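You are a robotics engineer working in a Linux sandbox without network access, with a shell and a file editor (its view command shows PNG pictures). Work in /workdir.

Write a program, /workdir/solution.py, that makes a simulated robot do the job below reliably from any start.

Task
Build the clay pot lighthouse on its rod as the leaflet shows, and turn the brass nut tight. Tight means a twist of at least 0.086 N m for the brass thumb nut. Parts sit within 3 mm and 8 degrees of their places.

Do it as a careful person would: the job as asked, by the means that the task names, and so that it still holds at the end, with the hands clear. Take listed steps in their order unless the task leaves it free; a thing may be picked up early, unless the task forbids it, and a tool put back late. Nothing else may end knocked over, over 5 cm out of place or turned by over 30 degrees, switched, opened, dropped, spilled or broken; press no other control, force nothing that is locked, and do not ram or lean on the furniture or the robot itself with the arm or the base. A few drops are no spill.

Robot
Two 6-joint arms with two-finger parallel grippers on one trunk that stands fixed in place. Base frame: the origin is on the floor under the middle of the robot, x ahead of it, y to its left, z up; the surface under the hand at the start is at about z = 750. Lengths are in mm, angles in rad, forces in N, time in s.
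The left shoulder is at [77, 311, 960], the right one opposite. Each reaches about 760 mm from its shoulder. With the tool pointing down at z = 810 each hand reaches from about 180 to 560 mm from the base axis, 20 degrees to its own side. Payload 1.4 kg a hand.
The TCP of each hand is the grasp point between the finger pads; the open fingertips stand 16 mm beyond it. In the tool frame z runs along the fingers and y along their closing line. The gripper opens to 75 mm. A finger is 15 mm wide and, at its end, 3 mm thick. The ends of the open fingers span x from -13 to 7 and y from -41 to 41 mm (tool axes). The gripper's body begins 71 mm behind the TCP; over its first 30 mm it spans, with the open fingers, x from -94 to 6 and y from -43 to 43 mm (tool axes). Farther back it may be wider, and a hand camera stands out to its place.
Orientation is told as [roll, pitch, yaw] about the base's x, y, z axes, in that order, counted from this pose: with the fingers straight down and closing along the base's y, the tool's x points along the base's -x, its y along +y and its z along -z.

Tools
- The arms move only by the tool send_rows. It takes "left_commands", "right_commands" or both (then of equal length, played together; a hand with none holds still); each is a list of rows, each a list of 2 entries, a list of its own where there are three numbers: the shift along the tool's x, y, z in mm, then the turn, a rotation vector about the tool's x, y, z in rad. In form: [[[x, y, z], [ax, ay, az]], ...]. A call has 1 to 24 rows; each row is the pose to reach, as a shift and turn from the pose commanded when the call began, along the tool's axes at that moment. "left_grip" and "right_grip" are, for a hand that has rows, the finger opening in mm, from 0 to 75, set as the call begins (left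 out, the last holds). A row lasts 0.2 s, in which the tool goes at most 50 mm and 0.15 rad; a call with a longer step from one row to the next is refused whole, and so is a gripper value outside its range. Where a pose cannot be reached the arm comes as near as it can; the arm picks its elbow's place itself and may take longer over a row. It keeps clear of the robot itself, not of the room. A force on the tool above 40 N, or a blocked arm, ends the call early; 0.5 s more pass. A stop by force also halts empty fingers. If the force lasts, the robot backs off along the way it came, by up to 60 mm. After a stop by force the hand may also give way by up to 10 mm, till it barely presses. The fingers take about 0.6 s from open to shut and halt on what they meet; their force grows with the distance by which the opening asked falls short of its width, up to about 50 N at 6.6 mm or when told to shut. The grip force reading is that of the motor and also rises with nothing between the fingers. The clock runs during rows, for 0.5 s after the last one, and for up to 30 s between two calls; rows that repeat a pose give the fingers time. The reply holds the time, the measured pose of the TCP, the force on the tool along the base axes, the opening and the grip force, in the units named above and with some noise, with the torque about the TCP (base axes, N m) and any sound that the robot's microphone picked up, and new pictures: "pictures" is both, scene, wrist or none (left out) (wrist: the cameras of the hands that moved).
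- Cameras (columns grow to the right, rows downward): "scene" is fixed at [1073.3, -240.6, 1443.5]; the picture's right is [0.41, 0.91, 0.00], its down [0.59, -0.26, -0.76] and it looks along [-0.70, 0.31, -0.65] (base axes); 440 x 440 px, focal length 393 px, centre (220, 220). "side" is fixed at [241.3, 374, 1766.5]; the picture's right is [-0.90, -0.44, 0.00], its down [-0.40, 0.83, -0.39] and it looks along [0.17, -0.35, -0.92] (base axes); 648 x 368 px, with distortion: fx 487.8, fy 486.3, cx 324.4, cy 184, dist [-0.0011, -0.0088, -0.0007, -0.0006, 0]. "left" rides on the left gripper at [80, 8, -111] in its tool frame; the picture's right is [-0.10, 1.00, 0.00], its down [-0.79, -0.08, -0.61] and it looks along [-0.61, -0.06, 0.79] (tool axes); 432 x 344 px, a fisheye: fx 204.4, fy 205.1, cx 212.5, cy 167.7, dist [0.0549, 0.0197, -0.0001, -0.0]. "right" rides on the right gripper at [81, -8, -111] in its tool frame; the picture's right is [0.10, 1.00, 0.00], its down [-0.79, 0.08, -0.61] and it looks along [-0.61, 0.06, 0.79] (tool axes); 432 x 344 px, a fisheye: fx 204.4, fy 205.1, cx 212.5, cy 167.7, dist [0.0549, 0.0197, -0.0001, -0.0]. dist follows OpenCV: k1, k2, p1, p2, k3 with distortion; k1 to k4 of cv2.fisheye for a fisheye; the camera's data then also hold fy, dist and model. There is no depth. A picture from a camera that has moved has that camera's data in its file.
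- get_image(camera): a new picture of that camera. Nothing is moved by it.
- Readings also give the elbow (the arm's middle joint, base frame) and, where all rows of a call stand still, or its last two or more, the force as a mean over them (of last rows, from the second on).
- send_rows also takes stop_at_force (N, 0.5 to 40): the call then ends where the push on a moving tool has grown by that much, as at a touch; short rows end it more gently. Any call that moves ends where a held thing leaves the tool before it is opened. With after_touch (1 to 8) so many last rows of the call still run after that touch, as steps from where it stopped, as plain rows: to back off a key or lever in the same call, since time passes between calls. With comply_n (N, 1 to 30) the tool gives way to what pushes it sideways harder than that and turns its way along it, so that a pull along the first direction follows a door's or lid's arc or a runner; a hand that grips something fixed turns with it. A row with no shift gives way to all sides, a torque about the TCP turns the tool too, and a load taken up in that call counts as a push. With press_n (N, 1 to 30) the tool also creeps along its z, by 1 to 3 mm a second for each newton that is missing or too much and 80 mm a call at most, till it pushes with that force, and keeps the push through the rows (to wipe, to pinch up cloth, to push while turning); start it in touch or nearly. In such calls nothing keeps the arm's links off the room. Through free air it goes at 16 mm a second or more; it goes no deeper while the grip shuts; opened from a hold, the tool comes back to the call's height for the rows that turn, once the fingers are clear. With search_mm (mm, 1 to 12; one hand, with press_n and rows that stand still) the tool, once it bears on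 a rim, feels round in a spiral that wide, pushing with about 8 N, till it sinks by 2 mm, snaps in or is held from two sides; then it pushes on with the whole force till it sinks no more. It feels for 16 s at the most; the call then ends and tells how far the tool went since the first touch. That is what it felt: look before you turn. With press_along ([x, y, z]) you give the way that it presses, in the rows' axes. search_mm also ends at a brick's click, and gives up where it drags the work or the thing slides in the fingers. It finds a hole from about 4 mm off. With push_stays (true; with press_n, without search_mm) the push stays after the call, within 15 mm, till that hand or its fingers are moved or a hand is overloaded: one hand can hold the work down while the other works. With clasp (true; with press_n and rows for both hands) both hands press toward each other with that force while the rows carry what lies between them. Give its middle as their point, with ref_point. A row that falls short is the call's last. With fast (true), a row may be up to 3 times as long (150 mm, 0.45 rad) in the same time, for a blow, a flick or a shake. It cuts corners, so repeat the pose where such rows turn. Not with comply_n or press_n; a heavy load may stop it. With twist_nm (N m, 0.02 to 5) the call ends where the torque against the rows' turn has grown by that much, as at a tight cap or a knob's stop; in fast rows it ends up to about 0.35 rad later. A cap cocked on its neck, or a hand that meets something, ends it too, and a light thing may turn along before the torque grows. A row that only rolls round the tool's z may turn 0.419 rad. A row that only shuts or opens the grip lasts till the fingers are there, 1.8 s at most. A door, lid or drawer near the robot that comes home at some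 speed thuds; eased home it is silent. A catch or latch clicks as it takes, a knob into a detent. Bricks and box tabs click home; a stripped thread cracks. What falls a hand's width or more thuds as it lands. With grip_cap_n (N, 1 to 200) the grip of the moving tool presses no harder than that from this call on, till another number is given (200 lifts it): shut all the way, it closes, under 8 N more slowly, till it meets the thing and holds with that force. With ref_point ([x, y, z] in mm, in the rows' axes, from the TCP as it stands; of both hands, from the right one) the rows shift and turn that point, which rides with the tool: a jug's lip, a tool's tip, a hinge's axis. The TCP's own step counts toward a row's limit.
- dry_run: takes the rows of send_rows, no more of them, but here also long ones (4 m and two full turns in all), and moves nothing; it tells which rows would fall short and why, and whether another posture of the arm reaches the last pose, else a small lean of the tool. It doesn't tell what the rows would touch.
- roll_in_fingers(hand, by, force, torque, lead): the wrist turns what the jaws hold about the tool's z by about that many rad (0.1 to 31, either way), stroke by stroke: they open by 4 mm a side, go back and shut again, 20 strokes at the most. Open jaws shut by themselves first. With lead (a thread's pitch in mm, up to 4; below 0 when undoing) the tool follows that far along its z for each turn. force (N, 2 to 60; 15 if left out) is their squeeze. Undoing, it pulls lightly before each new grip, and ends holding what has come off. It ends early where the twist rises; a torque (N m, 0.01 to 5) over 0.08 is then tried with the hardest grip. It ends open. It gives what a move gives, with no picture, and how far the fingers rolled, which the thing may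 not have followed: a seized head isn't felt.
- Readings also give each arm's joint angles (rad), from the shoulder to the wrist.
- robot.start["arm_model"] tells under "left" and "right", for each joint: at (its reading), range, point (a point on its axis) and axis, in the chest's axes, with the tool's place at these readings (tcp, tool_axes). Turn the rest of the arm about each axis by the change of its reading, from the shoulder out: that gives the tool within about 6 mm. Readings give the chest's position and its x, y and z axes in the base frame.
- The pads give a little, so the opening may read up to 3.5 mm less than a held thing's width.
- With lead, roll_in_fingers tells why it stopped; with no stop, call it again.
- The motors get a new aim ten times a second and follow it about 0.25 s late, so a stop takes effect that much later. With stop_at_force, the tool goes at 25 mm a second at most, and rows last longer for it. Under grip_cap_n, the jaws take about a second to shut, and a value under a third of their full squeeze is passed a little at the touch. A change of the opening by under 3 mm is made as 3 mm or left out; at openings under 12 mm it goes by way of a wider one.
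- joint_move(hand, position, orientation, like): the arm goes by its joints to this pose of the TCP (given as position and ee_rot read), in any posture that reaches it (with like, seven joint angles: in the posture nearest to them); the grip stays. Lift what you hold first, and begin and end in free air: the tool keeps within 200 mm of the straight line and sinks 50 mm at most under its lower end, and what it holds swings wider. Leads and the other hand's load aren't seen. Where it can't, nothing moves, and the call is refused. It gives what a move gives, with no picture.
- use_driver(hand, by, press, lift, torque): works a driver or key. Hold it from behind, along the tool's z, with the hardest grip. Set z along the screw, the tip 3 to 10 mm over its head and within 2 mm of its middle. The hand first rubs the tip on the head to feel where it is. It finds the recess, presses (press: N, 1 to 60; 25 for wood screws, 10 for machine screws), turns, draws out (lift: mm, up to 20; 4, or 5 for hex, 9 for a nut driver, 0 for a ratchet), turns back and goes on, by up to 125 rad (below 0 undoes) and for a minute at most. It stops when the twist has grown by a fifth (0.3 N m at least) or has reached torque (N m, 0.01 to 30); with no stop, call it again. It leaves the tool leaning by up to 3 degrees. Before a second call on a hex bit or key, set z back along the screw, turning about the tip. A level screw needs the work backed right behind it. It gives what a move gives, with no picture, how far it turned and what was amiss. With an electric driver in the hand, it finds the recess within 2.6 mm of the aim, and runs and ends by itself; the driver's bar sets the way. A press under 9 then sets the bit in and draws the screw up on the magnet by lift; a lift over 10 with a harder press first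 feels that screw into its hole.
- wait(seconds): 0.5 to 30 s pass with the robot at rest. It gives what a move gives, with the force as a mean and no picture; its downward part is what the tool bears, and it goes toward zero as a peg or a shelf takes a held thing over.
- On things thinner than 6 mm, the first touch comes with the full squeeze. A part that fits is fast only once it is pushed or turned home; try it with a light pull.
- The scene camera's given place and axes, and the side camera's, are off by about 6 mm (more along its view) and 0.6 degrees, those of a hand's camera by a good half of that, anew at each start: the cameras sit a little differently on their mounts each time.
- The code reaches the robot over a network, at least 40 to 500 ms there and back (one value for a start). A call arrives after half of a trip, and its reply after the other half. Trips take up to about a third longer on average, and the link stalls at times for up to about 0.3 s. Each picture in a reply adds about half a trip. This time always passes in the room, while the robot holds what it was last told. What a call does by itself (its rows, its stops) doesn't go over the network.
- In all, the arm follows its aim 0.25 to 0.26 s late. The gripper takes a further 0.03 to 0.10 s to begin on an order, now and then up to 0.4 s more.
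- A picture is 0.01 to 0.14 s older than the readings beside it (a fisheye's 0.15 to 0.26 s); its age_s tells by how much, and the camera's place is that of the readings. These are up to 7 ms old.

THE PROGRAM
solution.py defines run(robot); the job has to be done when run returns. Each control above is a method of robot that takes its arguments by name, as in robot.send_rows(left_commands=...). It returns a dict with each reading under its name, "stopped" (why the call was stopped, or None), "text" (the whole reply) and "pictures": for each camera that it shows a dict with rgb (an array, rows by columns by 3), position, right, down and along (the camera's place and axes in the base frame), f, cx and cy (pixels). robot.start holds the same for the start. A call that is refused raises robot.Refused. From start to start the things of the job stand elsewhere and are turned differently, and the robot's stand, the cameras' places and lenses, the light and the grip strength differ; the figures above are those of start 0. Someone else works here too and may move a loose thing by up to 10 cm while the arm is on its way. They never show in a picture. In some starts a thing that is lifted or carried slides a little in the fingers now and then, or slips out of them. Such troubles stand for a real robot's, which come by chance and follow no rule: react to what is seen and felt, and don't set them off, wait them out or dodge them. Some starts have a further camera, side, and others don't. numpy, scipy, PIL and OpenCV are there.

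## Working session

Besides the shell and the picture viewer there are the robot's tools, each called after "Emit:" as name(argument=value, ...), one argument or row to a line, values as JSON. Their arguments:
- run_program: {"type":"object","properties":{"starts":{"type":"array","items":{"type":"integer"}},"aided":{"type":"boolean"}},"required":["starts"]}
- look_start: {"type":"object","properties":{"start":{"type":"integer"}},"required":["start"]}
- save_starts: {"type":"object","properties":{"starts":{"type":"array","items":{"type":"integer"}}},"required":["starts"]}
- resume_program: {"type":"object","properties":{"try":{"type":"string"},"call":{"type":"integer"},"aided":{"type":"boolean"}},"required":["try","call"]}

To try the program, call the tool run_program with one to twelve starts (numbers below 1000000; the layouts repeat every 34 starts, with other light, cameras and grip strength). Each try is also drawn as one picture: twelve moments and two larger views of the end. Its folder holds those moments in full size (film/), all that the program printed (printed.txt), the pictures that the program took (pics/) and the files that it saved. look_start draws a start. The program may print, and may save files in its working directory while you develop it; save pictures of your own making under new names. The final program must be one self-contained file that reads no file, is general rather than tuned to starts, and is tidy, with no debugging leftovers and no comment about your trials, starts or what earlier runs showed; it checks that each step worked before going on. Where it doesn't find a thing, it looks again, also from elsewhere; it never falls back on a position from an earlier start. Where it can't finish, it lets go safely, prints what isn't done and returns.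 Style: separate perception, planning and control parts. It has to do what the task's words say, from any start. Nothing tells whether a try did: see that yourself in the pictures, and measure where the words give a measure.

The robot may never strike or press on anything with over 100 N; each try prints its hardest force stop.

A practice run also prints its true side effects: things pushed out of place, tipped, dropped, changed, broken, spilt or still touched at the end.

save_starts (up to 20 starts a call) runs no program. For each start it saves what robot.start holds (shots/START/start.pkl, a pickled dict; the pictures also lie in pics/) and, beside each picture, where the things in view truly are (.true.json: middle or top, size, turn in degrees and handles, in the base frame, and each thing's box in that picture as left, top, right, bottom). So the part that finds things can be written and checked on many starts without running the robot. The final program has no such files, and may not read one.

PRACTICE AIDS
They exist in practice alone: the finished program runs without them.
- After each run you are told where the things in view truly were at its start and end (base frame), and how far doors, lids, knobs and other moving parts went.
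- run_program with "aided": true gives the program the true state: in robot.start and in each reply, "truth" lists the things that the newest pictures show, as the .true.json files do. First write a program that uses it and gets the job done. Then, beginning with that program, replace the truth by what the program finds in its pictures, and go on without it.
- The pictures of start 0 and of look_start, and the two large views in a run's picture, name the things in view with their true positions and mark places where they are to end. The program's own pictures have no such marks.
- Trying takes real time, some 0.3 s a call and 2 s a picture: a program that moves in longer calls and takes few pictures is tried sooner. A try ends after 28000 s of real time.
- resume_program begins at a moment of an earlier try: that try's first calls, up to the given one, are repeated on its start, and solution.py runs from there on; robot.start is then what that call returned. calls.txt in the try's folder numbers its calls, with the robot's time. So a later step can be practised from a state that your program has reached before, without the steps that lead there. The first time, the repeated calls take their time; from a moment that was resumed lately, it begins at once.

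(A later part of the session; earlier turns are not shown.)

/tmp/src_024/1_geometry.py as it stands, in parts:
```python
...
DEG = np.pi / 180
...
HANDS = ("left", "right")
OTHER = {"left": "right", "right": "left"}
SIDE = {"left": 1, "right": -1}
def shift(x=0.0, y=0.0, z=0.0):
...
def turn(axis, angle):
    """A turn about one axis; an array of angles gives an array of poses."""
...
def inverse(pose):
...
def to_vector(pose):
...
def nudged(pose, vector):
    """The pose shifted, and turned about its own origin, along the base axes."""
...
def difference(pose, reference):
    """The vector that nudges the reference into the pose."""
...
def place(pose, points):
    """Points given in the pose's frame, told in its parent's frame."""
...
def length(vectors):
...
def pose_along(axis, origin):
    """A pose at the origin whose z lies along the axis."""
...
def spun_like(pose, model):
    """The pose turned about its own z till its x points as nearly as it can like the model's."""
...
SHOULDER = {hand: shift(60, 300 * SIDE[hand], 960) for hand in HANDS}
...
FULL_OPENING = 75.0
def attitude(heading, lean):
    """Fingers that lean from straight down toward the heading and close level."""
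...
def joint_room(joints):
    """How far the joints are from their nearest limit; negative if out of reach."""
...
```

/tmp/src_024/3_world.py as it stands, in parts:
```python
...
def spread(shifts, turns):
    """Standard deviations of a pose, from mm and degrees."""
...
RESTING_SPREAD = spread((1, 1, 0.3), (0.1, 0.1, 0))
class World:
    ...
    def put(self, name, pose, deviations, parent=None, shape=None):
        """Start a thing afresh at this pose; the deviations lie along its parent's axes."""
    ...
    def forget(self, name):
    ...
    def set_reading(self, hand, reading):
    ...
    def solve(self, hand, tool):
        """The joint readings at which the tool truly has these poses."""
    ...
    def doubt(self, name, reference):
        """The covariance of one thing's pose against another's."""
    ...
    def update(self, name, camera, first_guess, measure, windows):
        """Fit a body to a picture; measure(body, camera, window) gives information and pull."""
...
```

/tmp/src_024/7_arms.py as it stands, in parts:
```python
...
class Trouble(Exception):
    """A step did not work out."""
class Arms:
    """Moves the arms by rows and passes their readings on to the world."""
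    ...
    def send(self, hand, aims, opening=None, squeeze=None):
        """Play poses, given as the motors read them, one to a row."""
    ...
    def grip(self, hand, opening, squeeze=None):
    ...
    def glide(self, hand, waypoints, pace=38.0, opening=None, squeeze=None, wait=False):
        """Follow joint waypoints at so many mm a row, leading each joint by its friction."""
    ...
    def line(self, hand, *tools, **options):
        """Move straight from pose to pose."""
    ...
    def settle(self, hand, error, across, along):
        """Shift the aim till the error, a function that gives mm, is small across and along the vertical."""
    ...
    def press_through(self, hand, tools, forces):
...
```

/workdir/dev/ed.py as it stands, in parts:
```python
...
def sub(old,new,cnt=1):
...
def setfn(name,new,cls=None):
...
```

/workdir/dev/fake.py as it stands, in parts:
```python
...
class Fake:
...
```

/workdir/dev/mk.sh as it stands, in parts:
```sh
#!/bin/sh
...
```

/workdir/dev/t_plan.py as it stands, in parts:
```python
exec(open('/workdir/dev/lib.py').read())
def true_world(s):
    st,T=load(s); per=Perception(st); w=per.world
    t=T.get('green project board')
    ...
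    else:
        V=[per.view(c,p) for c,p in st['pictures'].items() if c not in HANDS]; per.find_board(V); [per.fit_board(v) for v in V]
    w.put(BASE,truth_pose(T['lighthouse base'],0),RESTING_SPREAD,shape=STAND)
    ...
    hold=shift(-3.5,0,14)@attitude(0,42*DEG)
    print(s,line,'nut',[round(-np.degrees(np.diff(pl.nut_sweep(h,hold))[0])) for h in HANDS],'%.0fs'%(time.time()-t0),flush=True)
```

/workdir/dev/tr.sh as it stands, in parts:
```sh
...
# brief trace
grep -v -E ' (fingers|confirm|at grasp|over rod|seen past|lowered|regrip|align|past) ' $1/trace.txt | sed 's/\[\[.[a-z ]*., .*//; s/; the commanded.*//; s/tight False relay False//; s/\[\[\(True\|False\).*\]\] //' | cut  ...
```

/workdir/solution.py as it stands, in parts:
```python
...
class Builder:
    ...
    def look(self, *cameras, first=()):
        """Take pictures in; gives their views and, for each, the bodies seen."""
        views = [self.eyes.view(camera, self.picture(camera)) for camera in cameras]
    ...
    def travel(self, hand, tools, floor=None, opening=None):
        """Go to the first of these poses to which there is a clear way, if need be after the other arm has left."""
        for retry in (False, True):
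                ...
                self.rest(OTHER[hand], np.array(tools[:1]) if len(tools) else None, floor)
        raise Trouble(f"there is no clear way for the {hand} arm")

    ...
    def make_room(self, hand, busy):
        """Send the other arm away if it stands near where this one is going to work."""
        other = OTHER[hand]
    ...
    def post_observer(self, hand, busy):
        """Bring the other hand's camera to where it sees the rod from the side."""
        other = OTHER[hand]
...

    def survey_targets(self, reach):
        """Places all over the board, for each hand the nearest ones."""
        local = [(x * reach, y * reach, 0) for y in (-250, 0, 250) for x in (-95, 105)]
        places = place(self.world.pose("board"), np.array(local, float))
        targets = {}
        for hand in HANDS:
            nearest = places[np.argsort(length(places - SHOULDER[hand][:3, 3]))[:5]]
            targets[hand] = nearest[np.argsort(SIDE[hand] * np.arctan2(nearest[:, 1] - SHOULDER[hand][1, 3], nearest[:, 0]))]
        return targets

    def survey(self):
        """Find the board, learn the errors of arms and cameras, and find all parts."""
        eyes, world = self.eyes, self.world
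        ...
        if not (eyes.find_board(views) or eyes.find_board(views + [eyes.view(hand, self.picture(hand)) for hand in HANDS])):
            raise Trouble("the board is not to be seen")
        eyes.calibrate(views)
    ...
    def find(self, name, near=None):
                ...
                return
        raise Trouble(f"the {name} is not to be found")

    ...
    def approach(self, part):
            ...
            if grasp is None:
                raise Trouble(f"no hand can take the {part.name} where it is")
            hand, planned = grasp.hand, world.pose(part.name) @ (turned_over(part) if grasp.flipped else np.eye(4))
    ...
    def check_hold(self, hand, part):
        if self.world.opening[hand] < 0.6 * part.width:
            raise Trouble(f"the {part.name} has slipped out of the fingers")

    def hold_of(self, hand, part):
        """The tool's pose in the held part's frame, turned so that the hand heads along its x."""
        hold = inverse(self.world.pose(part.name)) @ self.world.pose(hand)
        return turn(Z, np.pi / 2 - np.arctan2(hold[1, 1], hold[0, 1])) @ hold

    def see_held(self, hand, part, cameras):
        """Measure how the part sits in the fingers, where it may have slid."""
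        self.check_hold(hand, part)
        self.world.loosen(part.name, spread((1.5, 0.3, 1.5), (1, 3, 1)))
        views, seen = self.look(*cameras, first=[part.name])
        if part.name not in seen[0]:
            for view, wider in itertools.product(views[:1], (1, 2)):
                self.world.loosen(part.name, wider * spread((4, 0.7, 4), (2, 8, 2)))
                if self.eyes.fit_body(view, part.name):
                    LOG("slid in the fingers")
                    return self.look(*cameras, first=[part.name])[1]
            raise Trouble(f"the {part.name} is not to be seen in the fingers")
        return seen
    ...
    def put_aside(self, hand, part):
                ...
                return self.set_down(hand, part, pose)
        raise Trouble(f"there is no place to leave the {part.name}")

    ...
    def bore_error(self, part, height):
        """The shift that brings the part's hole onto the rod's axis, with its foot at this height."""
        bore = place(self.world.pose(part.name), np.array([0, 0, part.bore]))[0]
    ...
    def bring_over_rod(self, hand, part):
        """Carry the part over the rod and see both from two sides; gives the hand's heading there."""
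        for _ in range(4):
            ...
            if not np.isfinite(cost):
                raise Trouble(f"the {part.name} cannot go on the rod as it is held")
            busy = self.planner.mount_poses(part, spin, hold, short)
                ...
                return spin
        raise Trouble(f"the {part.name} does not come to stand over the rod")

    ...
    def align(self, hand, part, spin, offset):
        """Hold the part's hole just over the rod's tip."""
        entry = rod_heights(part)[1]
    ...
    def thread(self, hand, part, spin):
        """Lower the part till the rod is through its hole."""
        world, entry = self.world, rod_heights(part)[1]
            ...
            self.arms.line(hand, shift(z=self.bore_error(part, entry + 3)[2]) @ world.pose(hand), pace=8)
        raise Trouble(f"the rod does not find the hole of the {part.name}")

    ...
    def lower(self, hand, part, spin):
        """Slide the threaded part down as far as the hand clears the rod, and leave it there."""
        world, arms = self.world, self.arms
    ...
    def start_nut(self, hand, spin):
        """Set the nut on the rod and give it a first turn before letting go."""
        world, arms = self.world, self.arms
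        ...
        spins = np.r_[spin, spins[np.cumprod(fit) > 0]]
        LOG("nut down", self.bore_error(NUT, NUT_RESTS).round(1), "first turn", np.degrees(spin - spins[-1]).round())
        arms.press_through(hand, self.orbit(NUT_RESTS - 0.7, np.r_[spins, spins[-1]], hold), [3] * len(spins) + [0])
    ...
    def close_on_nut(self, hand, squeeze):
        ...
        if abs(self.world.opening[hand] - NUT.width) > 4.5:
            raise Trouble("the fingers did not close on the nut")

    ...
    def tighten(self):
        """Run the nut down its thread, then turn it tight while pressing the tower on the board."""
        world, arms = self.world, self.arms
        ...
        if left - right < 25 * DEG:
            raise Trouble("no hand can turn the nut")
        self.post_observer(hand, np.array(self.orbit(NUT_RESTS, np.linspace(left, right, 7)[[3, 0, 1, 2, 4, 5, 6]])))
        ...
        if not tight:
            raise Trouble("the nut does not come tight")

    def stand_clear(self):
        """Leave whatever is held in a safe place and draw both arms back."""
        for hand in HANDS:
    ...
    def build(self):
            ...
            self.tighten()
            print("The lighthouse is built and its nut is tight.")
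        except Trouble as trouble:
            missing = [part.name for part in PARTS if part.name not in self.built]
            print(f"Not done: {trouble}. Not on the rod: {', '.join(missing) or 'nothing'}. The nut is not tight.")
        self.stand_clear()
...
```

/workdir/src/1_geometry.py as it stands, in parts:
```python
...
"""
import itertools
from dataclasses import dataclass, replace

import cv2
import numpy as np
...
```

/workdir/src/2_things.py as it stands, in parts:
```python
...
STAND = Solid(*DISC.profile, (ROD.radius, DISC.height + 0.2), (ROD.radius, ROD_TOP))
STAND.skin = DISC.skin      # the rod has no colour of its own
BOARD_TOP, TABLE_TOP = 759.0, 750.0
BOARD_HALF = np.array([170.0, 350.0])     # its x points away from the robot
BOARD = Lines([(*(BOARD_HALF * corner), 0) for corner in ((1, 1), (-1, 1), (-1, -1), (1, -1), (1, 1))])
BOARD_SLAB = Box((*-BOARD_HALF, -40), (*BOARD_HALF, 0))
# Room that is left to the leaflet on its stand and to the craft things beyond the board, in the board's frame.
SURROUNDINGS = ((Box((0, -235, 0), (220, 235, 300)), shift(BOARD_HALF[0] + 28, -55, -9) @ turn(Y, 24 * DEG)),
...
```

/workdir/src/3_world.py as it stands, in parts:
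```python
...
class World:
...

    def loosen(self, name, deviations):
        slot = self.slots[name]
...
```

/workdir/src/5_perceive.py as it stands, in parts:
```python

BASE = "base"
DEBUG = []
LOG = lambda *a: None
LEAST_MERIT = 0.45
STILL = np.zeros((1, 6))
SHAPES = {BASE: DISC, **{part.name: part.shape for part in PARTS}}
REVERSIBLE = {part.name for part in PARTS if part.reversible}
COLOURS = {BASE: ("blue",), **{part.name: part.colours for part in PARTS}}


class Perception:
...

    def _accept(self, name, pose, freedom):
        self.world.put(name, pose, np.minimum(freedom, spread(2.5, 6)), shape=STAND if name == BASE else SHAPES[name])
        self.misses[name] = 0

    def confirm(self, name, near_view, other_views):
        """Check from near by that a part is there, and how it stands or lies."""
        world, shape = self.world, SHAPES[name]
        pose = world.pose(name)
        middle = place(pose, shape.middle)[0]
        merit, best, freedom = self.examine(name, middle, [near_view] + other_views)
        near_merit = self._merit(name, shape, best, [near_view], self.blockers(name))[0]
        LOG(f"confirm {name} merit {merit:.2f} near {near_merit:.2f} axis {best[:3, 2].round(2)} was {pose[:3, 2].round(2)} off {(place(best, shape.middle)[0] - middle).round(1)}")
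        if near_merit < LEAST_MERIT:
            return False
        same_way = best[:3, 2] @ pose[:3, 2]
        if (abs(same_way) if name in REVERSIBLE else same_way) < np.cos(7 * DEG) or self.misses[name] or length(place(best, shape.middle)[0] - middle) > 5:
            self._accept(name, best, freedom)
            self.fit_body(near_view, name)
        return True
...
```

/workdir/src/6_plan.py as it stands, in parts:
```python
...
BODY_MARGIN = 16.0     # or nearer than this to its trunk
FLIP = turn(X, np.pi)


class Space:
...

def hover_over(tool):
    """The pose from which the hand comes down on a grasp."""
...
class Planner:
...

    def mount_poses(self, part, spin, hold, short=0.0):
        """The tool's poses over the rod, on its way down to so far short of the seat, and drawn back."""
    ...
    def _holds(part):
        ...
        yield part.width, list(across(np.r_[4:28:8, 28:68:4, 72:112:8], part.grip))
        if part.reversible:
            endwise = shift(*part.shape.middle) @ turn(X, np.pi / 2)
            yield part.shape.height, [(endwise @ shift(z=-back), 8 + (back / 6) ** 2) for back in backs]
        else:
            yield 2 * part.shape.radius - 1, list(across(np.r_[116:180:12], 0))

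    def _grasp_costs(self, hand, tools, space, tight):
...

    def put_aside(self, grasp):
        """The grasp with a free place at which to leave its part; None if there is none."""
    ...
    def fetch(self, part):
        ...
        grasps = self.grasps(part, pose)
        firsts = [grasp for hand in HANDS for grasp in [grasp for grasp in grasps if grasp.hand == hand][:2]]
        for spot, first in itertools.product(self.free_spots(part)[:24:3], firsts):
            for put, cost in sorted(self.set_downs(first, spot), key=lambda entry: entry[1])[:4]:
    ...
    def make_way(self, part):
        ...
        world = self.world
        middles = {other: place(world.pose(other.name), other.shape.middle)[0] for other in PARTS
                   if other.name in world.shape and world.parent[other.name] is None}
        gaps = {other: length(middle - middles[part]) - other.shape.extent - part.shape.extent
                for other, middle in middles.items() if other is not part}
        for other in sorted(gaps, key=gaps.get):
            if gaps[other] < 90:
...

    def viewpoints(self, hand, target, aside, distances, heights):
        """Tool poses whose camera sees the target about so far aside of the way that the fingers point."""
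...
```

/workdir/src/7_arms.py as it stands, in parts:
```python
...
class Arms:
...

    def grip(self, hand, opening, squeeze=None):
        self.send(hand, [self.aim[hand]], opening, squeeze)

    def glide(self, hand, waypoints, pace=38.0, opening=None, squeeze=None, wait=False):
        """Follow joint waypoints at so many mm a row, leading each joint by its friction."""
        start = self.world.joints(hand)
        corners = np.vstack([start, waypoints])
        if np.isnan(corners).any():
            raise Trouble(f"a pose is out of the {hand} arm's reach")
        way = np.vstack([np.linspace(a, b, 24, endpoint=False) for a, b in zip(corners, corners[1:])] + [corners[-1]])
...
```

View /workdir/v.png

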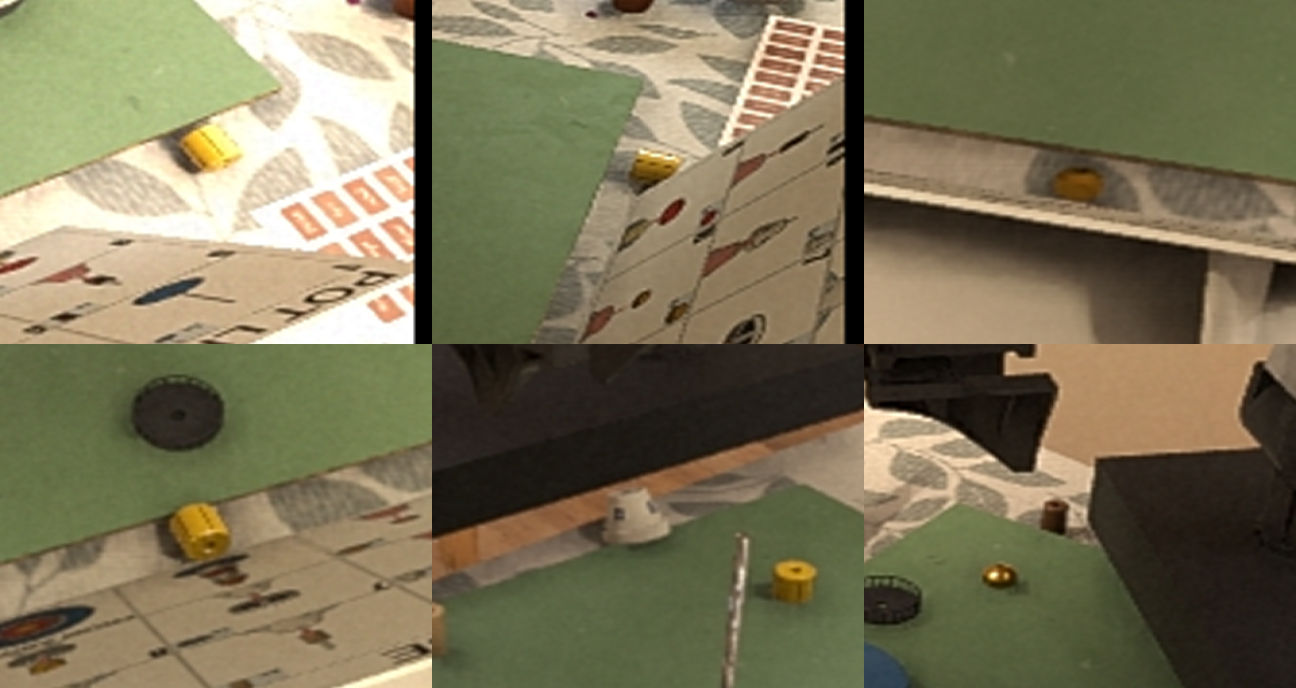

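```bash
cd /workdir; python3 - <<'E'
import sys; sys.path.insert(0,'dev')
from ed import *
sub('''        if part.reversible:
            endwise = shift(*part.shape.middle) @ turn(X, np.pi / 2)
            yield part.shape.height, [(endwise @ shift(z=-back), 8 + (back / 6) ** 2) for back in backs]
        else:
            yield 2 * part.shape.radius - 1, list(across(np.r_[116:180:12], 0))
''','''        yield 2 * part.shape.radius - 1, list(across(np.r_[112:176:8], part.reversible * (part.shape.height / 2 - 6)))
        if part.reversible:
            endwise = shift(*part.shape.middle) @ turn(X, np.pi / 2)
            yield part.shape.height, [(endwise @ shift(z=-back), 8 + (back / 6) ** 2) for back in backs]
''')
E
(timeout 560 python3 dev/t_plan.py 14 2 19 13 > /tmp/d1.txt 2>&1 & timeout 560 python3 dev/t_plan.py 28 31 30 32 > /tmp/d2.txt 2>&1; wait); cut -c1-330 /tmp/d1.txt /tmp/d2.txt
```

```text
14  r60:0 r56:1 r56:1 l48:0 l48:0 l36:0 l112:23> l52:5 l44:1 l44:2 nut [130, 0] 5s
2  l60:1 l56:1 r56:1 r88:27 r48:1 l36:0 l40:0 r36:0 l48:3 nut [130, 130] 27s
19  l60:0 l56:1 r56:7> l56:1 r88:25 l48:1 l52:6 l40:0 l36:0 l40:2 nut [120, 0] 27s
13  l60:0 l80:24 r60:1 r52:6 l48:0 r36:0 l40:1 l36:0 l36:0 nut [130, 105] 4s
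28  l60:0 r56:1 l56:1 r44:0 l48:0 r36:0 l136:33> l52:6 r36:0 r32:1 nut [98, 130] 4s
31  l60:1 l56:2 r56:1 r44:0 r48:0 r36:0 r96:28 l36:0 r36:0 nut [130, 112] 47s
30  l60:0 l56:1 l56:1 r88:18 l48:2 l48:2 l40:0 l36:0 l36:2 nut [128, 0] 31s
32  l60:0 l72:5 r60:0 r44:0 r48:0 r36:0 l52:2 r36:1 NONE(brass thu) nut [0, 130] 3s
```

```bash
cd /workdir; python3 - <<'E'
import sys; sys.path.insert(0,'dev')
from ed import *
sub('''        firsts = [grasp for hand in HANDS for grasp in [grasp for grasp in grasps if grasp.hand == hand][:2]]
''','''        grasps = [grasp for grasp in grasps if not best or grasp.cost + 10 < best.cost]
        firsts = [grasp for hand in HANDS for grasp in [grasp for grasp in grasps if grasp.hand == hand][:2]]
''')
# ---------------- world
sub('''    def loosen(self, name, deviations):''','''    def parts_on(self, parent):
        """The parts that are known to be in a hand, on the base or, with None, loose."""
        return [part for part in PARTS if part.name in self.shape and self.parent[part.name] == parent]

    def due(self):
        """The next part to go on the rod, if any."""
        return next((part for part in PARTS if part not in self.parts_on(BASE)), None)

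    def middle(self, part):
        return place(self.pose(part.name), part.shape.middle)[0]

    def loosen(self, name, deviations):''')
sub('''BASE = "base"
DEBUG = []
LOG = lambda *a: None
LEAST_MERIT = 0.45
STILL = np.zeros((1, 6))
SHAPES = {BASE: DISC, **{part.name: part.shape for part in PARTS}}
REVERSIBLE = {part.name for part in PARTS if part.reversible}
COLOURS = {BASE: ("blue",), **{part.name: part.colours for part in PARTS}}
''','''DEBUG = []
LOG = lambda *a: None
LEAST_MERIT, SURE_MERIT = 0.45, 0.75
STILL = np.zeros((1, 6))
''')
sub('''STAND.skin = DISC.skin      # the rod has no colour of its own
''','''STAND.skin = DISC.skin      # the rod has no colour of its own
BASE = "base"
SHAPES = {BASE: DISC, **{part.name: part.shape for part in PARTS}}
COLOURS = {BASE: ("blue",), **{part.name: part.colours for part in PARTS}}
REVERSIBLE = {part.name for part in PARTS if part.reversible}
''')
sub('''        middles = {other: place(world.pose(other.name), other.shape.middle)[0] for other in PARTS
                   if other.name in world.shape and world.parent[other.name] is None}
        gaps = {other: length(middle - middles[part]) - other.shape.extent - part.shape.extent
                for other, middle in middles.items() if other is not part}
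''','''        gaps = {other: length(world.middle(other) - world.middle(part)) - other.shape.extent - part.shape.extent
                for other in world.parts_on(None) if other is not part}
''')
# ---------------- perception
setfn('examine','''    def examine(self, name, attitudes, views):
        """The merit, pose and freedom of the best of these ways for a body to be; the first is the usual one."""
        shape, blockers, usual = SHAPES[name], self.blockers(name), attitudes[0][0]
        worth = [view.skin(shape, usual, blockers)[1] / view.pixel_size(shape, usual) for view in views]
        views = [views[k] for k in np.argsort(worth)[::-1][:6] if worth[k] > 0]
        if not views:
            return 0.0, usual, RESTING_SPREAD
        steps = np.arange(-1, 1.001, 1 / round(2 + 0.3 * shape.radius)) * (5 + 0.7 * shape.radius)
        nudges = np.array([(x, y, 0, 0, 0, 0) for x in steps for y in steps])
        tried = []
        for pose, freedom, unusual in attitudes:
            merits = self._merit(name, shape, pose, views, blockers, nudges)
            tried.append((merits.max() - unusual, nudged(pose, nudges[merits.argmax()]), freedom, unusual))
            if tried[0][0] > 1.1 or len(tried) > 1 and max(entry[0] for entry in tried) < 0.15:
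                break
        results = []
        for _, guess, freedom, unusual in sorted(tried[1:], key=lambda entry: -entry[0])[:3] + tried[:1]:
            pose = self._settle_pose(shape, guess, freedom, views, blockers)
            results.append((self._merit(name, shape, pose, views, blockers)[0] - unusual, pose, freedom))
        return max(results, key=lambda entry: entry[0])

    def _offers(self, name, views):
        """The merit, pose and freedom of each place at which a body might be."""
        part = self.world.due()
        if part and part.name == name and name in self.tumbled:
            base = self.world.pose(BASE)
            yield self.examine(name, [(base @ shift(z=part.seat), spread((1.5, 1.5, 3), 2), 0.05)], views)
            if part.bore:       # a pot may hang on the rod's tip
                yield self.examine(name, [(base @ shift(z=ROD_TOP - part.bore), spread(5, 10), 0.1)], views)
        for spot in self.spots(name, SHAPES[name], views, 6):
            offer = self.examine(name, list(self.attitudes(name, SHAPES[name], spot)), views)
            yield offer
            if offer[0] > 1.0:
                return
''')
setfn('search','''    def search(self, names, views, least=LEAST_MERIT):
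        """Find bodies on or near the board; a known one moves only to a sure place. Gives the names found."""
        world, found = self.world, set()
        known = {name: world.shape.pop(name) for name in names if name in world.shape}
        offers = [(name, *offer) for name in names for offer in self._offers(name, views)]
        if DEBUG: DEBUG.append(offers)
        LOG("offers", [(name[:9], [round(offer[1], 2) for offer in offers if offer[0] == name]) for name in names])
        for name, merit, pose, freedom in sorted(offers, key=lambda offer: -offer[1]):
            middle = place(pose, SHAPES[name].middle)
            taken = any(SHAPES[other].distance(place(inverse(world.pose(other)), middle)) < 4 for other in found)
            if name not in found and not taken and merit > (SURE_MERIT if name in known else least):
                self._accept(name, pose, freedom)
                found.add(name)
        world.shape.update(known)
        self.misses.update(dict.fromkeys(names, 0))
        return found
''','Perception')
setfn('_accept','''    def _accept(self, name, pose, freedom):
        world, part = self.world, self.world.due()
        seated = (part and part.name == name
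                  and length(pose[:3, 3] - place(world.pose(BASE), np.array([0, 0, part.seat]))[0]) < 6)
        world.put(name, pose, np.minimum(freedom, spread(2.5, 6)), BASE if seated else None,
                  STAND if name == BASE else SHAPES[name])
        self.misses[name] = 0

    def lose(self, name):
        """Note that a part is not where it was thought to be, and may have fallen over."""
        self.world.forget(name)
        self.tumbled.add(name)

    def astray(self):
        """The loose bodies that are missing, or that the pictures keep failing to show."""
        return [name for name in SHAPES
                if name not in self.world.shape or self.world.parent[name] is None and self.misses[name] >= 3]
''')
sub('''        merit, best, freedom = self.examine(name, middle, [near_view] + other_views)
''','''        usual, *others = self.attitudes(name, shape, middle)
        as_known = (pose, spread(3, 6), 0.03) if pose[2, 2] < 0.99 or middle[2] > BOARD_TOP + 60 else others.pop()
        merit, best, freedom = self.examine(name, [usual, as_known] + others, [near_view] + other_views)
''')
# ---------------- arms
sub('''    def grip(self, hand, opening, squeeze=None):
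        self.send(hand, [self.aim[hand]], opening, squeeze)
''','''    def grip(self, hand, opening, squeeze=None):
        """Set the fingers; a part that shifts as they close may stop the call, which does no harm."""
        for _ in range(2):
            try:
                return self.send(hand, [self.aim[hand]], opening, squeeze)
            except Trouble:
                if "left the tool" not in str(self.reply["stopped"]):
                    raise
''')
E
cat > src/8_build.py <<'E'


GENTLE_SQUEEZE, FULL_SQUEEZE = 15, 200
EMPTY = 12.0       # fingers that have closed this far hold no part
HIGH_FLOOR, LOW_FLOOR = BOARD_TOP + ROD_TOP + 12, BOARD_TOP + 65


class Pilot:
    """Takes the arms from place to place by clear ways."""

    def __init__(self, arms, planner):
        self.arms, self.planner, self.world = arms, planner, arms.world

    def space(self, hand, floor=None, ignore=()):
        opening = self.world.opening[hand] if self.world.parts_on(hand) else FULL_OPENING
        return Space(self.world, hand, opening, ignore, self.world.joints(OTHER[hand]), floor)

    def _go(self, hand, tools, floor, opening=None):
        space = self.space(hand, floor)
        for goal in self.world.solve(hand, np.reshape(tools[:5], (-1, 4, 4))):
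            if joint_room(goal) > 0 and space.clearance(goal) > 0:
                way = space.route(self.world.joints(hand), goal)
                if way is not None:
                    self.arms.glide(hand, way[1:], opening=opening)
                    return True
        return False

    def travel(self, hand, tools, floor=None, opening=None):
        """Go to the first of these poses to which there is a clear way, if need be after the other arm has left."""
        if not self._go(hand, tools, floor, opening):
            self.rest(OTHER[hand], np.array(tools[:1]), floor)
            if not self._go(hand, tools, floor, opening):
                raise Trouble(f"there is no clear way for the {hand} arm")

    def rest(self, hand, busy=None, floor=None):
        self._go(hand, self.planner.rest_poses(hand, busy), floor)

    def make_room(self, hand, busy):
        """Send the other arm away if it stands near where this one is going to work."""
        other = OTHER[hand]
        space = Space(self.world, other, FULL_OPENING, SHAPES, self.world.solve(hand, busy))
        if space.clearance(self.world.joints(other)) < 12:
            self.rest(other, busy)

    def post_observer(self, hand, busy):
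        """Bring the other hand's camera to where it sees the rod from the side."""
        other = OTHER[hand]
        posts, here = self.planner.observe_from(other, busy), self.world.pose(other)
        there = any(travel(difference(post, here)) < 30 for post in posts[:4])
        if not there and not self._go(other, posts, None, FULL_OPENING):
            self.make_room(hand, busy)


class Scout:
    """Gets the pictures that perception needs."""

    def __init__(self, robot, eyes, pilot):
        self.robot, self.eyes, self.pilot, self.world = robot, eyes, pilot, eyes.world
        self.fixed_cameras = [camera for camera in robot.start["pictures"] if camera not in HANDS]
        self.overview = []       # the views of the last look round, while nothing has changed

    def picture(self, camera):
        return self.robot.get_image(camera=camera)["pictures"][camera]

    def look(self, *cameras, first=()):
        """Take pictures in; gives their views and, for each, the bodies seen."""
        views = [self.eyes.view(camera, self.picture(camera)) for camera in cameras]
        seen = []
        for view in views:
            self.eyes.revisit(view)
            seen.append(self.eyes.track(view, first))
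        return views, seen

    def _look_round(self, targets, floor):
        """Pictures of the places given for each free hand, with the readings of their time."""
        shots = []
        for hand in [hand for hand in targets if not self.world.parts_on(hand)]:
            for target, roll in zip(targets[hand], itertools.cycle((0, 22, -22))):
                tools = self.pilot.planner.look_at(hand, target, floor, roll * DEG)
                with suppress(Trouble):
                    if len(tools):
                        self.pilot.travel(hand, tools, floor, FULL_OPENING)
                        shots.append((hand, self.picture(hand), dict(self.world.reading)))
            self.pilot.rest(hand, floor=floor)
        return shots + [(camera, self.picture(camera), dict(self.world.reading)) for camera in self.fixed_cameras]

    def _take_overview(self, shots):
        self.overview = []
        for camera, picture, readings in shots:
            for hand in HANDS:
                self.world.set_reading(hand, readings[hand])
            self.overview.append(self.eyes.view(camera, picture))
        self.eyes.calibrate(self.overview)

    def survey(self):
        """Find the board, learn the errors of arms and cameras, and find all parts."""
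        eyes, world = self.eyes, self.world
        for hand in HANDS:
            raised = shift(*world.pose(hand)[:2, 3], HIGH_FLOOR + 70) @ attitude(0, 20 * DEG)
            self.pilot.arms.line(hand, raised, opening=FULL_OPENING)
        views = [eyes.view(camera, self.picture(camera)) for camera in self.fixed_cameras]
        if not eyes.find_board(views):
            views += [eyes.view(hand, self.picture(hand)) for hand in HANDS]
            if not eyes.find_board(views):
                raise Trouble("the board is not to be seen")
        eyes.calibrate(views)
        shots = self._look_round(self.pilot.planner.survey_targets(1.0), HIGH_FLOOR)
        for hand in HANDS:
            pictures = [picture for camera, picture, _ in shots if camera == hand]
            eyes.fit_fingers(hand, [self.robot.start["pictures"][hand]] + pictures)
        self._take_overview(shots)
        eyes.search([BASE], self.overview)
        if BASE not in world.shape:
            self.find(BASE)
        eyes.calibrate(self.overview)
        eyes.search(eyes.astray(), self.overview)
        eyes.calibrate(self.overview)

    def _search(self, name, views, least):
        names = [name] if name == BASE else list(dict.fromkeys([name] + self.eyes.astray()))
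        found = self.eyes.search(names, views, least)
        LOG("found", {name: self.world.pose(name)[:3, 2:].T.round(1).tolist() for name in found})
        return name in found

    def find(self, name, near=None):
        """Look for a body from ever more places, and at first round where it was."""
        self.overview = []
        if self._search(name, self.look(*self.fixed_cameras, *HANDS)[0], SURE_MERIT):
            return
        planner, floor = self.pilot.planner, HIGH_FLOOR if name == BASE else LOW_FLOOR
        rounds = [] if near is None else [({hand: [near] for hand in HANDS}, SURE_MERIT)]
        rounds += [(planner.survey_targets(1.0), (SURE_MERIT + LEAST_MERIT) / 2), (planner.survey_targets(1.5), LEAST_MERIT)]
        for targets, least in rounds:
            self._take_overview(self._look_round(targets, floor))
            if self._search(name, self.overview, least):
                return
        raise Trouble(f"the {name} is not to be found")

    def check_base(self, seen):
        """Whether the base was among the bodies seen; if not, it is looked for."""
        if any(BASE in names for names in seen):
            return True
        if not any(BASE in names for names in self.look(*self.fixed_cameras, first=[BASE])[1]):
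            self.find(BASE, near=self.world.pose(BASE)[:3, 3])
        return False


class Picker:
    """Takes parts from the board and leaves them there."""

    def __init__(self, scout):
        self.scout, self.eyes, self.world, self.pilot = scout, scout.eyes, scout.world, scout.pilot
        self.arms, self.planner = self.pilot.arms, self.pilot.planner

    def choose(self, part):
        """A grasp of the part or, where there is none, of a neighbour that is in the way."""
        grasp = self.planner.fetch(part) or self.planner.make_way(part)
        if grasp is None:
            last = self.world.middle(part)
            self.eyes.lose(part.name)
            self.scout.find(part.name, near=last)
            raise Trouble(f"no hand can take the {part.name} where it is")
        LOG(f"grasp {grasp.part.name} {grasp.hand} lean {np.degrees(np.arccos(-grasp.hold[2, 2])):.0f} cost {grasp.cost:.1f} open {grasp.opening:.0f} relay {grasp.set_down is not None} at {grasp.tool[:3, 3].round()} z {grasp.tool[:3, 2].round(1)}")
        return grasp

    def pick(self, part):
        """Lift the part or its neighbour; gives the grasp, or None if things were not as planned."""
        grasp = self.choose(part)
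        try:
            if not self._approach(grasp):
                return None
            self._take(grasp)
        except Trouble:
            self.planner.failed.append(grasp)
            raise
        self.planner.failed.clear()
        return grasp

    def _approach(self, grasp):
        """Bring the hand over the part and see whether it stands as planned."""
        world, part, hand, hover = self.world, grasp.part, grasp.hand, hover_over(grasp.tool)
        self.pilot.make_room(hand, np.array([grasp.tool, hover]))
        self.pilot.travel(hand, [hover, shift(z=35) @ hover], opening=grasp.opening)
        views, _ = self.scout.look("scene", hand, first=[part.name])
        if not self.eyes.confirm(part.name, views[1], views[:1] + self.scout.overview):
            last = world.middle(part)
            world.forget(part.name)
            self.scout.find(part.name, near=last)
            return False
        if self.eyes.astray() and self.eyes.search(self.eyes.astray(), views, SURE_MERIT):
            return False
        change = difference(grasp.on(world.pose(part.name)).tool, grasp.tool)
        return length(change[:3]) < 9 and length(change[3:]) < 9 * DEG

    def _close_round(self, grasp):
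        """Come down round the part and close gently; gives its pose in the hand."""
        world, arms, name, hand = self.world, self.arms, grasp.part.name, grasp.hand

        def error():
            return difference(grasp.on(world.pose(name)).tool, world.pose(hand))[:3]

        arms.line(hand, shift(z=3) @ grasp.on(world.pose(name)).tool, pace=16)
        (view,), (seen,) = self.scout.look(hand, first=[name])
        if self.eyes.misses[name]:
            world.loosen(name, spread((5, 5, 0), 0))
            self.eyes.fit_body(view, name)
        LOG("at grasp", error().round(1), name in seen)
        if length(error()) > 12:
            raise Trouble(f"the {name} is not between the fingers")
        arms.settle(hand, error, 1.2, 1.2)
        held = inverse(world.pose(hand)) @ grasp.on(world.pose(name)).pose
        arms.grip(hand, 0, GENTLE_SQUEEZE)
        LOG("width", world.opening[hand], "error", error().round(1))
        if abs(world.opening[hand] - grasp.width) > 3.5 + 0.08 * grasp.width:
            raise Trouble(f"the fingers did not close on the {name} as they should")
        return squared_up(grasp.part, held)

    def _take(self, grasp):
        world, arms, part, hand = self.world, self.arms, grasp.part, grasp.hand
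        try:
            held = self._close_round(grasp)
        except Trouble:
            world.loosen(part.name, spread((6, 6, 0), 0))
            self.eyes.tumbled.add(part.name)
            self.scout.overview = []
            arms.line(hand, hover_over(world.pose(hand)), pace=20, opening=grasp.opening, wait=True)
            raise
        arms.grip(hand, 0, FULL_SQUEEZE)
        world.put(part.name, world.pose(hand) @ held, spread((1.2, 0.6, 1.2), (1.5, 2, 1.5)), hand)
        self._lift(hand, part, LIFT)
        self.check_hold(hand, part)

    def _is_at_rod(self, part):
        return length(self.world.middle(part)[:2] - self.world.pose(BASE)[:2, 3]) < 30

    def _lift(self, hand, part, rise):
        """Raise a held part so far, and off the rod if it is on it."""
        if self._is_at_rod(part):
            rise = BOARD_TOP + rod_heights(part)[0] - self.world.pose(part.name)[2, 3]
        if rise > 3:
            self.arms.line(hand, shift(z=rise) @ self.world.pose(hand), pace=16)

    def check_hold(self, hand, part):
        if self.world.opening[hand] < EMPTY:
            raise Trouble(f"the {part.name} has slipped out of the fingers")

    def see_held(self, hand, part, cameras):
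        """Measure how the part sits in the fingers, where it may have slid; gives the bodies seen."""
        self.check_hold(hand, part)
        self.world.loosen(part.name, spread((1.5, 0.3, 1.5), (1, 3, 1)))
        views, seen = self.scout.look(*cameras, first=[part.name])
        if part.name in seen[0]:
            return seen
        for wider in (1, 2):
            self.world.loosen(part.name, wider * spread((4, 0.7, 4), (2, 8, 2)))
            if self.eyes.fit_body(views[0], part.name):
                LOG("slid in the fingers")
                return self.scout.look(*cameras, first=[part.name])[1]
        raise Trouble(f"the {part.name} is not to be seen in the fingers")

    def set_down(self, grasp):
        """Leave the held part on the board as planned."""
        world, arms, part, hand = self.world, self.arms, grasp.part, grasp.hand
        tool = grasp.set_down @ grasp.hold
        self.pilot.make_room(hand, np.array([tool, hover_over(tool)]))
        self.pilot.travel(hand, [shift(z=LIFT) @ tool, shift(z=LIFT + 30) @ tool])
        with suppress(Trouble):
            self.see_held(hand, part, [hand])
        self.check_hold(hand, part)
        tool, left = self.planner.landing(part, grasp.set_down, hand)
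        LOG("set down", part.name, left[:3, 2:].T.round(1), difference(tool, grasp.set_down @ grasp.hold).round(2))
        arms.line(hand, shift(z=2) @ tool, pace=14)
        arms.settle(hand, lambda: tool[:3, 3] - world.pose(hand)[:3, 3], 3, 1)
        left = shift(*(world.pose(hand)[:2, 3] - tool[:2, 3])) @ left
        arms.grip(hand, grasp.opening)
        world.put(part.name, left, spread((4, 4, 0.4), (3, 3, 8) if left[2, 2] < 0.9 else 0.2))
        self.eyes.tumbled.add(part.name)
        self.scout.overview = []
        arms.line(hand, hover_over(world.pose(hand)), pace=20)

    def empty_hands(self):
        """Put down what a hand still holds after a failed step, or look for it if it has fallen."""
        world, arms = self.world, self.arms
        for hand, part in [(hand, part) for hand in HANDS for part in world.parts_on(hand)]:
            arms.grip(hand, 0)
            width = world.opening[hand]
            if width < EMPTY:
                at_rod, below = self._is_at_rod(part), np.r_[world.pose(hand)[:2, 3], BOARD_TOP]
                self.eyes.lose(part.name)
                world.loosen(BASE, spread((4, 4, 0), 0))
                arms.grip(hand, FULL_OPENING)
                arms.line(hand, (backed_off if at_rod else hover_over)(world.pose(hand)), pace=22)
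                self.scout.find(part.name, near=below)
                continue
            self._lift(hand, part, BOARD_TOP + LIFT - world.middle(part)[2] + part.shape.extent)
            pose = world.pose(part.name)
            aside = self.planner.put_aside(Grasp(part, hand, pose, inverse(pose) @ world.pose(hand), width, open_width(width), 0))
            if aside is None:
                raise Trouble(f"there is no place to leave the {part.name}")
            self.set_down(aside)


class Stacker:
    """Puts held parts on the rod."""

    def __init__(self, picker):
        self.picker, self.scout, self.world, self.pilot = picker, picker.scout, picker.world, picker.pilot
        self.arms, self.planner = picker.arms, picker.planner

    def bore_error(self, part, height):
        """The shift that brings the part's hole onto the rod's axis, with its foot at this height."""
        bore = place(self.world.pose(part.name), np.array([0, 0, part.bore]))[0]
        return np.r_[self.world.pose(BASE)[:2, 3], BOARD_TOP + height + part.bore] - bore

    def move_to(self, hand, part, height, pace):
        """Raise or lower the held part till its foot is at this height."""
        self.arms.line(hand, shift(z=self.bore_error(part, height)[2]) @ self.world.pose(hand), pace=pace)

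    def bring_over_rod(self, hand, part):
        """Carry the part over the rod and see both from two sides; gives the hand's heading there."""
        world, planner = self.world, self.planner
        for _ in range(5):
            hold = planner.hold_of(hand, part)
            spin, short, cost = planner.mount_spin(hand, part, hold)
            if not np.isfinite(cost):
                raise Trouble(f"the {part.name} cannot go on the rod as it is held")
            busy = planner.mount_poses(part, spin, hold, short)
            self.pilot.make_room(hand, busy)
            self.pilot.travel(hand, busy[:1])
            self.pilot.post_observer(hand, busy)
            world.loosen(BASE, spread((1, 1, 0), 0))
            seen = self.picker.see_held(hand, part, (hand, OTHER[hand]))
            LOG("over rod", self.bore_error(part, rod_heights(part)[0]).round(1), "hold", to_vector(planner.hold_of(hand, part) @ inverse(hold)).round(2), [sorted(n[:5] for n in names) for names in seen])
            if self.scout.check_base(seen):
                poses = planner.mount_poses(part, spin, planner.hold_of(hand, part), short)
                in_reach = joint_room(world.solve(hand, poses[1:])).min() > 0.02
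                if in_reach and travel(difference(poses[0], world.pose(hand))) < 60:
                    return spin
        raise Trouble(f"the {part.name} does not come to stand over the rod")

    def align(self, hand, part, spin, offset=np.zeros(3)):
        """Hold the part's hole just over the rod's tip."""
        entry = rod_heights(part)[1]

        def error():
            return self.bore_error(part, entry) + offset

        tool = self.planner.on_rod(entry + 1, spin, self.planner.hold_of(hand, part))
        self.arms.line(hand, shift(*offset) @ tool, pace=14)
        for _ in range(4):
            self.arms.settle(hand, error, 0.6, 2.0)
            seen = self.picker.see_held(hand, part, (hand, OTHER[hand]))
            LOG("align", error().round(1), "sd", np.sqrt(np.diag(self.world.doubt(part.name, BASE)))[:3].round(2), [[n in names for n in (part.name, BASE)] for names in seen], "tilt", np.degrees(self.world.pose(part.name)[:2, 2]).round(1))
            if not any(BASE in names for names in seen):
                raise Trouble("the rod is not to be seen under the part")
            if length(error()[:2]) < 1.6:
                break
        self.arms.settle(hand, error, 0.5, 2.5)

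    def thread(self, hand, part, spin):
        """Lower the part till the rod is through its hole."""
        entry = rod_heights(part)[1]
        for back, aside in ((0.3, 0), (0, 0), (2, 0), (-2, 0), (0, 2), (0, -2)):
            self.align(hand, part, spin, turn(Z, spin)[:3, :3] @ (-back, aside, 0))
            self.move_to(hand, part, entry - 17, pace=5)
            self.picker.check_hold(hand, part)
            self.world.loosen(BASE, spread((1.5, 1.5, 0), 0))
            LOG("past", self.bore_error(part, entry - 5)[2].round(1), self.arms.reply[hand + "_force"])
            if self.bore_error(part, entry - 5)[2] > 3:
                # The part may have given way in the fingers, so the pictures have to agree.
                self.picker.see_held(hand, part, (hand, OTHER[hand]))
                miss = self.bore_error(part, entry - 5)
                LOG("seen past", miss.round(1))
                if miss[2] > 4 and length(miss[:2]) < 4.5:
                    return
            self.move_to(hand, part, entry + 3, pace=8)
        raise Trouble(f"the rod does not find the hole of the {part.name}")

    def let_go(self, hand, part, height):
        """Open the fingers; the part is to come to rest on the rod with its foot at this height."""
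        world = self.world
        self.arms.grip(hand, open_width(part.width))
        world.put(part.name, world.pose(BASE) @ shift(z=height), spread((1.2, 1.2, 3), (2, 2, 0)), BASE)
        world.loosen(BASE, spread((4, 4, 0), 0))

    def lower(self, hand, part, spin):
        """Slide the threaded part down as far as the hand clears the rod, and leave it there."""
        world, arms = self.world, self.arms
        height, tool = self.planner.lowest_on_rod(hand, part, spin)
        with suppress(Trouble):      # wherever the hand is stopped, the rod guides the part home
            if tool[2, 3] < world.pose(hand)[2, 3]:
                arms.line(hand, tool, pace=12)
            LOG("lowered", self.bore_error(part, part.seat).round(1), "short", height - part.seat, arms.reply[hand + "_force"])
            arms.settle(hand, lambda: (0, 0, 1) * np.minimum(self.bore_error(part, height - 0.5), 0), 1, 1.5)
        self.let_go(hand, part, part.seat)
        arms.line(hand, backed_off(world.pose(hand)), pace=22)

    def check_seat(self, hand, part, height):
        """See that the part is on the rod with its foot no higher than this."""
        world = self.world
        for wider in (0, 25):
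            world.loosen(part.name, spread((0, 0, wider), 0))
            seen = self.scout.look(hand, OTHER[hand], first=[BASE, part.name])[1]
            if any(part.name in names for names in seen):
                pose = inverse(world.pose(BASE)) @ world.pose(part.name)
                LOG("seat", (pose[:3, 3] - (0, 0, part.seat)).round(1), np.degrees(pose[:2, 2]).round(1), [[n in names for n in (part.name, BASE)] for names in seen], "base", world.pose(BASE)[:2, 3].round(1))
                if pose[2, 3] < height + 7:
                    return
                break
        self.scout.eyes.lose(part.name)
        raise Trouble(f"the {part.name} is not to be seen in its place")

    def mount(self, hand, part):
        spin = self.bring_over_rod(hand, part)
        self.thread(hand, part, spin)
        self.lower(hand, part, spin)
        self.check_seat(hand, part, part.seat)


PITCH, NUT_RESTS = 1.0, ROD_TOP - 2      # the thread's lead, and the height at which the nut meets it
TIGHT_TWIST = 0.086                      # N m
TWIST_PER_LAG = 0.17 / DEG               # N m for each rad by which the soft wrist trails its aim
HOLD_DOWN = 14.0                         # N on the nut, so that the tower does not spin along


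class NutTurner:
    """Starts the nut on the rod and turns it down, stroke by stroke, till it is tight."""

    def __init__(self, stacker):
        self.stacker, self.scout, self.world, self.pilot = stacker, stacker.scout, stacker.world, stacker.pilot
        self.arms, self.planner = stacker.arms, stacker.planner
        self.turned = 0.0

    def orbit(self, height, spins, hold=NUT_HOLD):
        return list(self.planner.on_rod(height, np.asarray(spins), hold))

    @staticmethod
    def spins(first, last, step=6.5 * DEG):
        return np.linspace(first, last, int(abs(last - first) / step) + 2)[1:]

    @property
    def height(self):
        return self.world.pose(NUT.name)[2, 3] - BOARD_TOP

    def mount(self, hand):
        """Set the held nut on the rod and give it a first turn before letting go."""
        world, stacker = self.world, self.stacker
        spin = stacker.bring_over_rod(hand, NUT)
        stacker.align(hand, NUT, spin)
        stacker.move_to(hand, NUT, NUT_RESTS - 1.5, pace=3)
        hold, spins = self.planner.hold_of(hand, NUT), self.spins(spin, spin - 100 * DEG)
        joints = world.solve(hand, np.array(self.orbit(NUT_RESTS, spins, hold)))
        fit = (joint_room(joints) > 0.12) & (self.pilot.space(hand, ignore=SHAPES).clearance(np.nan_to_num(joints)) > 15)
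        spins = np.r_[spin, spins[np.cumprod(fit) > 0]]
        LOG("nut down", stacker.bore_error(NUT, NUT_RESTS).round(1), "first turn", np.degrees(spin - spins[-1]).round())
        self.arms.press_through(hand, self.orbit(NUT_RESTS - 0.7, np.r_[spins, spins[-1]], hold), [3] * len(spins) + [0])
        self.turned = 0.0
        stacker.let_go(hand, NUT, NUT_RESTS)
        self.arms.line(hand, shift(z=14) @ world.pose(hand), pace=10)
        stacker.check_seat(hand, NUT, NUT_RESTS)

    def _take_station(self):
        """Bring a hand over the nut; gives it with the two ends of its stroke."""
        for _ in range(3):
            hand, left, right = self.planner.nut_station()
            LOG("sweep", hand, np.degrees([left, right]).round())
            if left - right < 25 * DEG:
                raise Trouble("no hand can turn the nut")
            busy = np.array(self.orbit(NUT_RESTS, np.linspace(left, right, 7)[[3, 0, 1, 2, 4, 5, 6]]))
            self.pilot.post_observer(hand, busy)
            self.pilot.travel(hand, self.orbit(NUT_RESTS + 30, [left]), opening=open_width(NUT.width))
            if self.scout.check_base(self.scout.look(OTHER[hand], hand, first=[BASE, NUT.name])[1]):
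                return hand, left, right
        raise Trouble("the tower is not to be seen")

    def _swing_back(self, hand, at, left, *then):
        poses = self.orbit(self.height + 9, [at]) + self.orbit(self.height + 13, self.spins(at, left))
        self.arms.line(hand, *poses, *then, pace=9, opening=NUT.width + 20, wait=True)

    def _regrip(self, hand, at, left, squeeze):
        """Swing the open hand back over the nut, come down round it by sight and close."""
        world, arms = self.world, self.arms

        def error():
            return (self.orbit(self.height, [left])[0] - world.pose(hand))[:3, 3]

        self._swing_back(hand, at, left, *self.orbit(self.height + 1, [left]))
        world.loosen(BASE, spread((3, 3, 0), 0))
        world.loosen(NUT.name, spread((0.2, 0.2, 0.3), (0.5, 0.5, 0)))
        seen = self.scout.look(OTHER[hand], hand, first=[BASE, NUT.name])[1]
        LOG("regrip", error().round(1), "nut", (inverse(world.pose(BASE)) @ world.pose(NUT.name))[:3, 3].round(1), [[n in names for n in (NUT.name, BASE)] for names in seen], "base", world.pose(BASE)[:2, 3].round(1))
        if not any(names & {BASE, NUT.name} for names in seen):
            raise Trouble("the nut is not to be seen between the fingers")
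        arms.settle(hand, error, 1.2, 2.0)
        arms.grip(hand, 0, squeeze)
        if abs(world.opening[hand] - NUT.width) > 4.5:
            raise Trouble("the fingers did not close on the nut")

    def _run_down(self, hand, left, right):
        """Spin the nut down its free thread, drawing the tower back where it wanders; gives the hand's last turn."""
        world, at = self.world, left
        home = world.pose(BASE)[:2, 3]
        while self.turned < 2 * np.pi * (NUT_RESTS - NUT.seat) / PITCH:
            self._regrip(hand, at, left, GENTLE_SQUEEZE)
            descent = PITCH * (left - right) / (2 * np.pi)
            drift = np.r_[np.clip(0.5 * (home - world.pose(BASE)[:2, 3]), -3, 3), -descent]
            tools = self.orbit(self.height - 0.3, self.spins(left, right))
            self.arms.line(hand, *(shift(*drift * (k + 1) / len(tools)) @ tool for k, tool in enumerate(tools)))
            world.anchor[NUT.name] = shift(z=-descent) @ world.anchor[NUT.name]
            self.turned, at = self.turned + left - right, right
        return at

    def _twists(self, hand, left, right, height, push):
        """Turn in four steps while pressing down; yields the twist of each as the motors and the wrist's lag tell it."""
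        arms = self.arms
        height -= 0.2 * push        # the hand truly stands lower than it reads under this push
        arms.press_through(hand, self.orbit(height, [left] * 5), np.linspace(0, push, 6)[1:])
        stops = np.linspace(left, right, 5)
        for first, last in zip(stops, stops[1:]):
            spins = self.spins(first, last, 5 * DEG)
            arms.press_through(hand, self.orbit(height, spins), [push] * len(spins))
            lag = difference(self.world.pose(hand), self.orbit(height, [last])[0])[5]
            yield last, np.array([arms.reply[hand + "_moment"][2], TWIST_PER_LAG * lag])

    def _pull_tight(self, hand, at, left, right):
        """Turn on till the twist stays well over what is asked, as its readings are rough."""
        self._swing_back(hand, at, left)
        idle = [twist for _, twist in self._twists(hand, left, right, self.height + 13, 0)]
        LOG("free", np.array(idle).T.round(2).tolist())
        at, proofs = right, 0
        for _ in range(36):
            self._regrip(hand, at, left, FULL_SQUEEZE)
            before, height, firmest = 0.0, self.height, 0.0
            for (at, twist), offset in zip(self._twists(hand, left, right, height, HOLD_DOWN), idle):
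                now = min(twist - offset)
                LOG("twist", (twist - offset).round(2), self.arms.reply[hand + "_force"][2])
                before, firmest = now, max(firmest, min(before, now))
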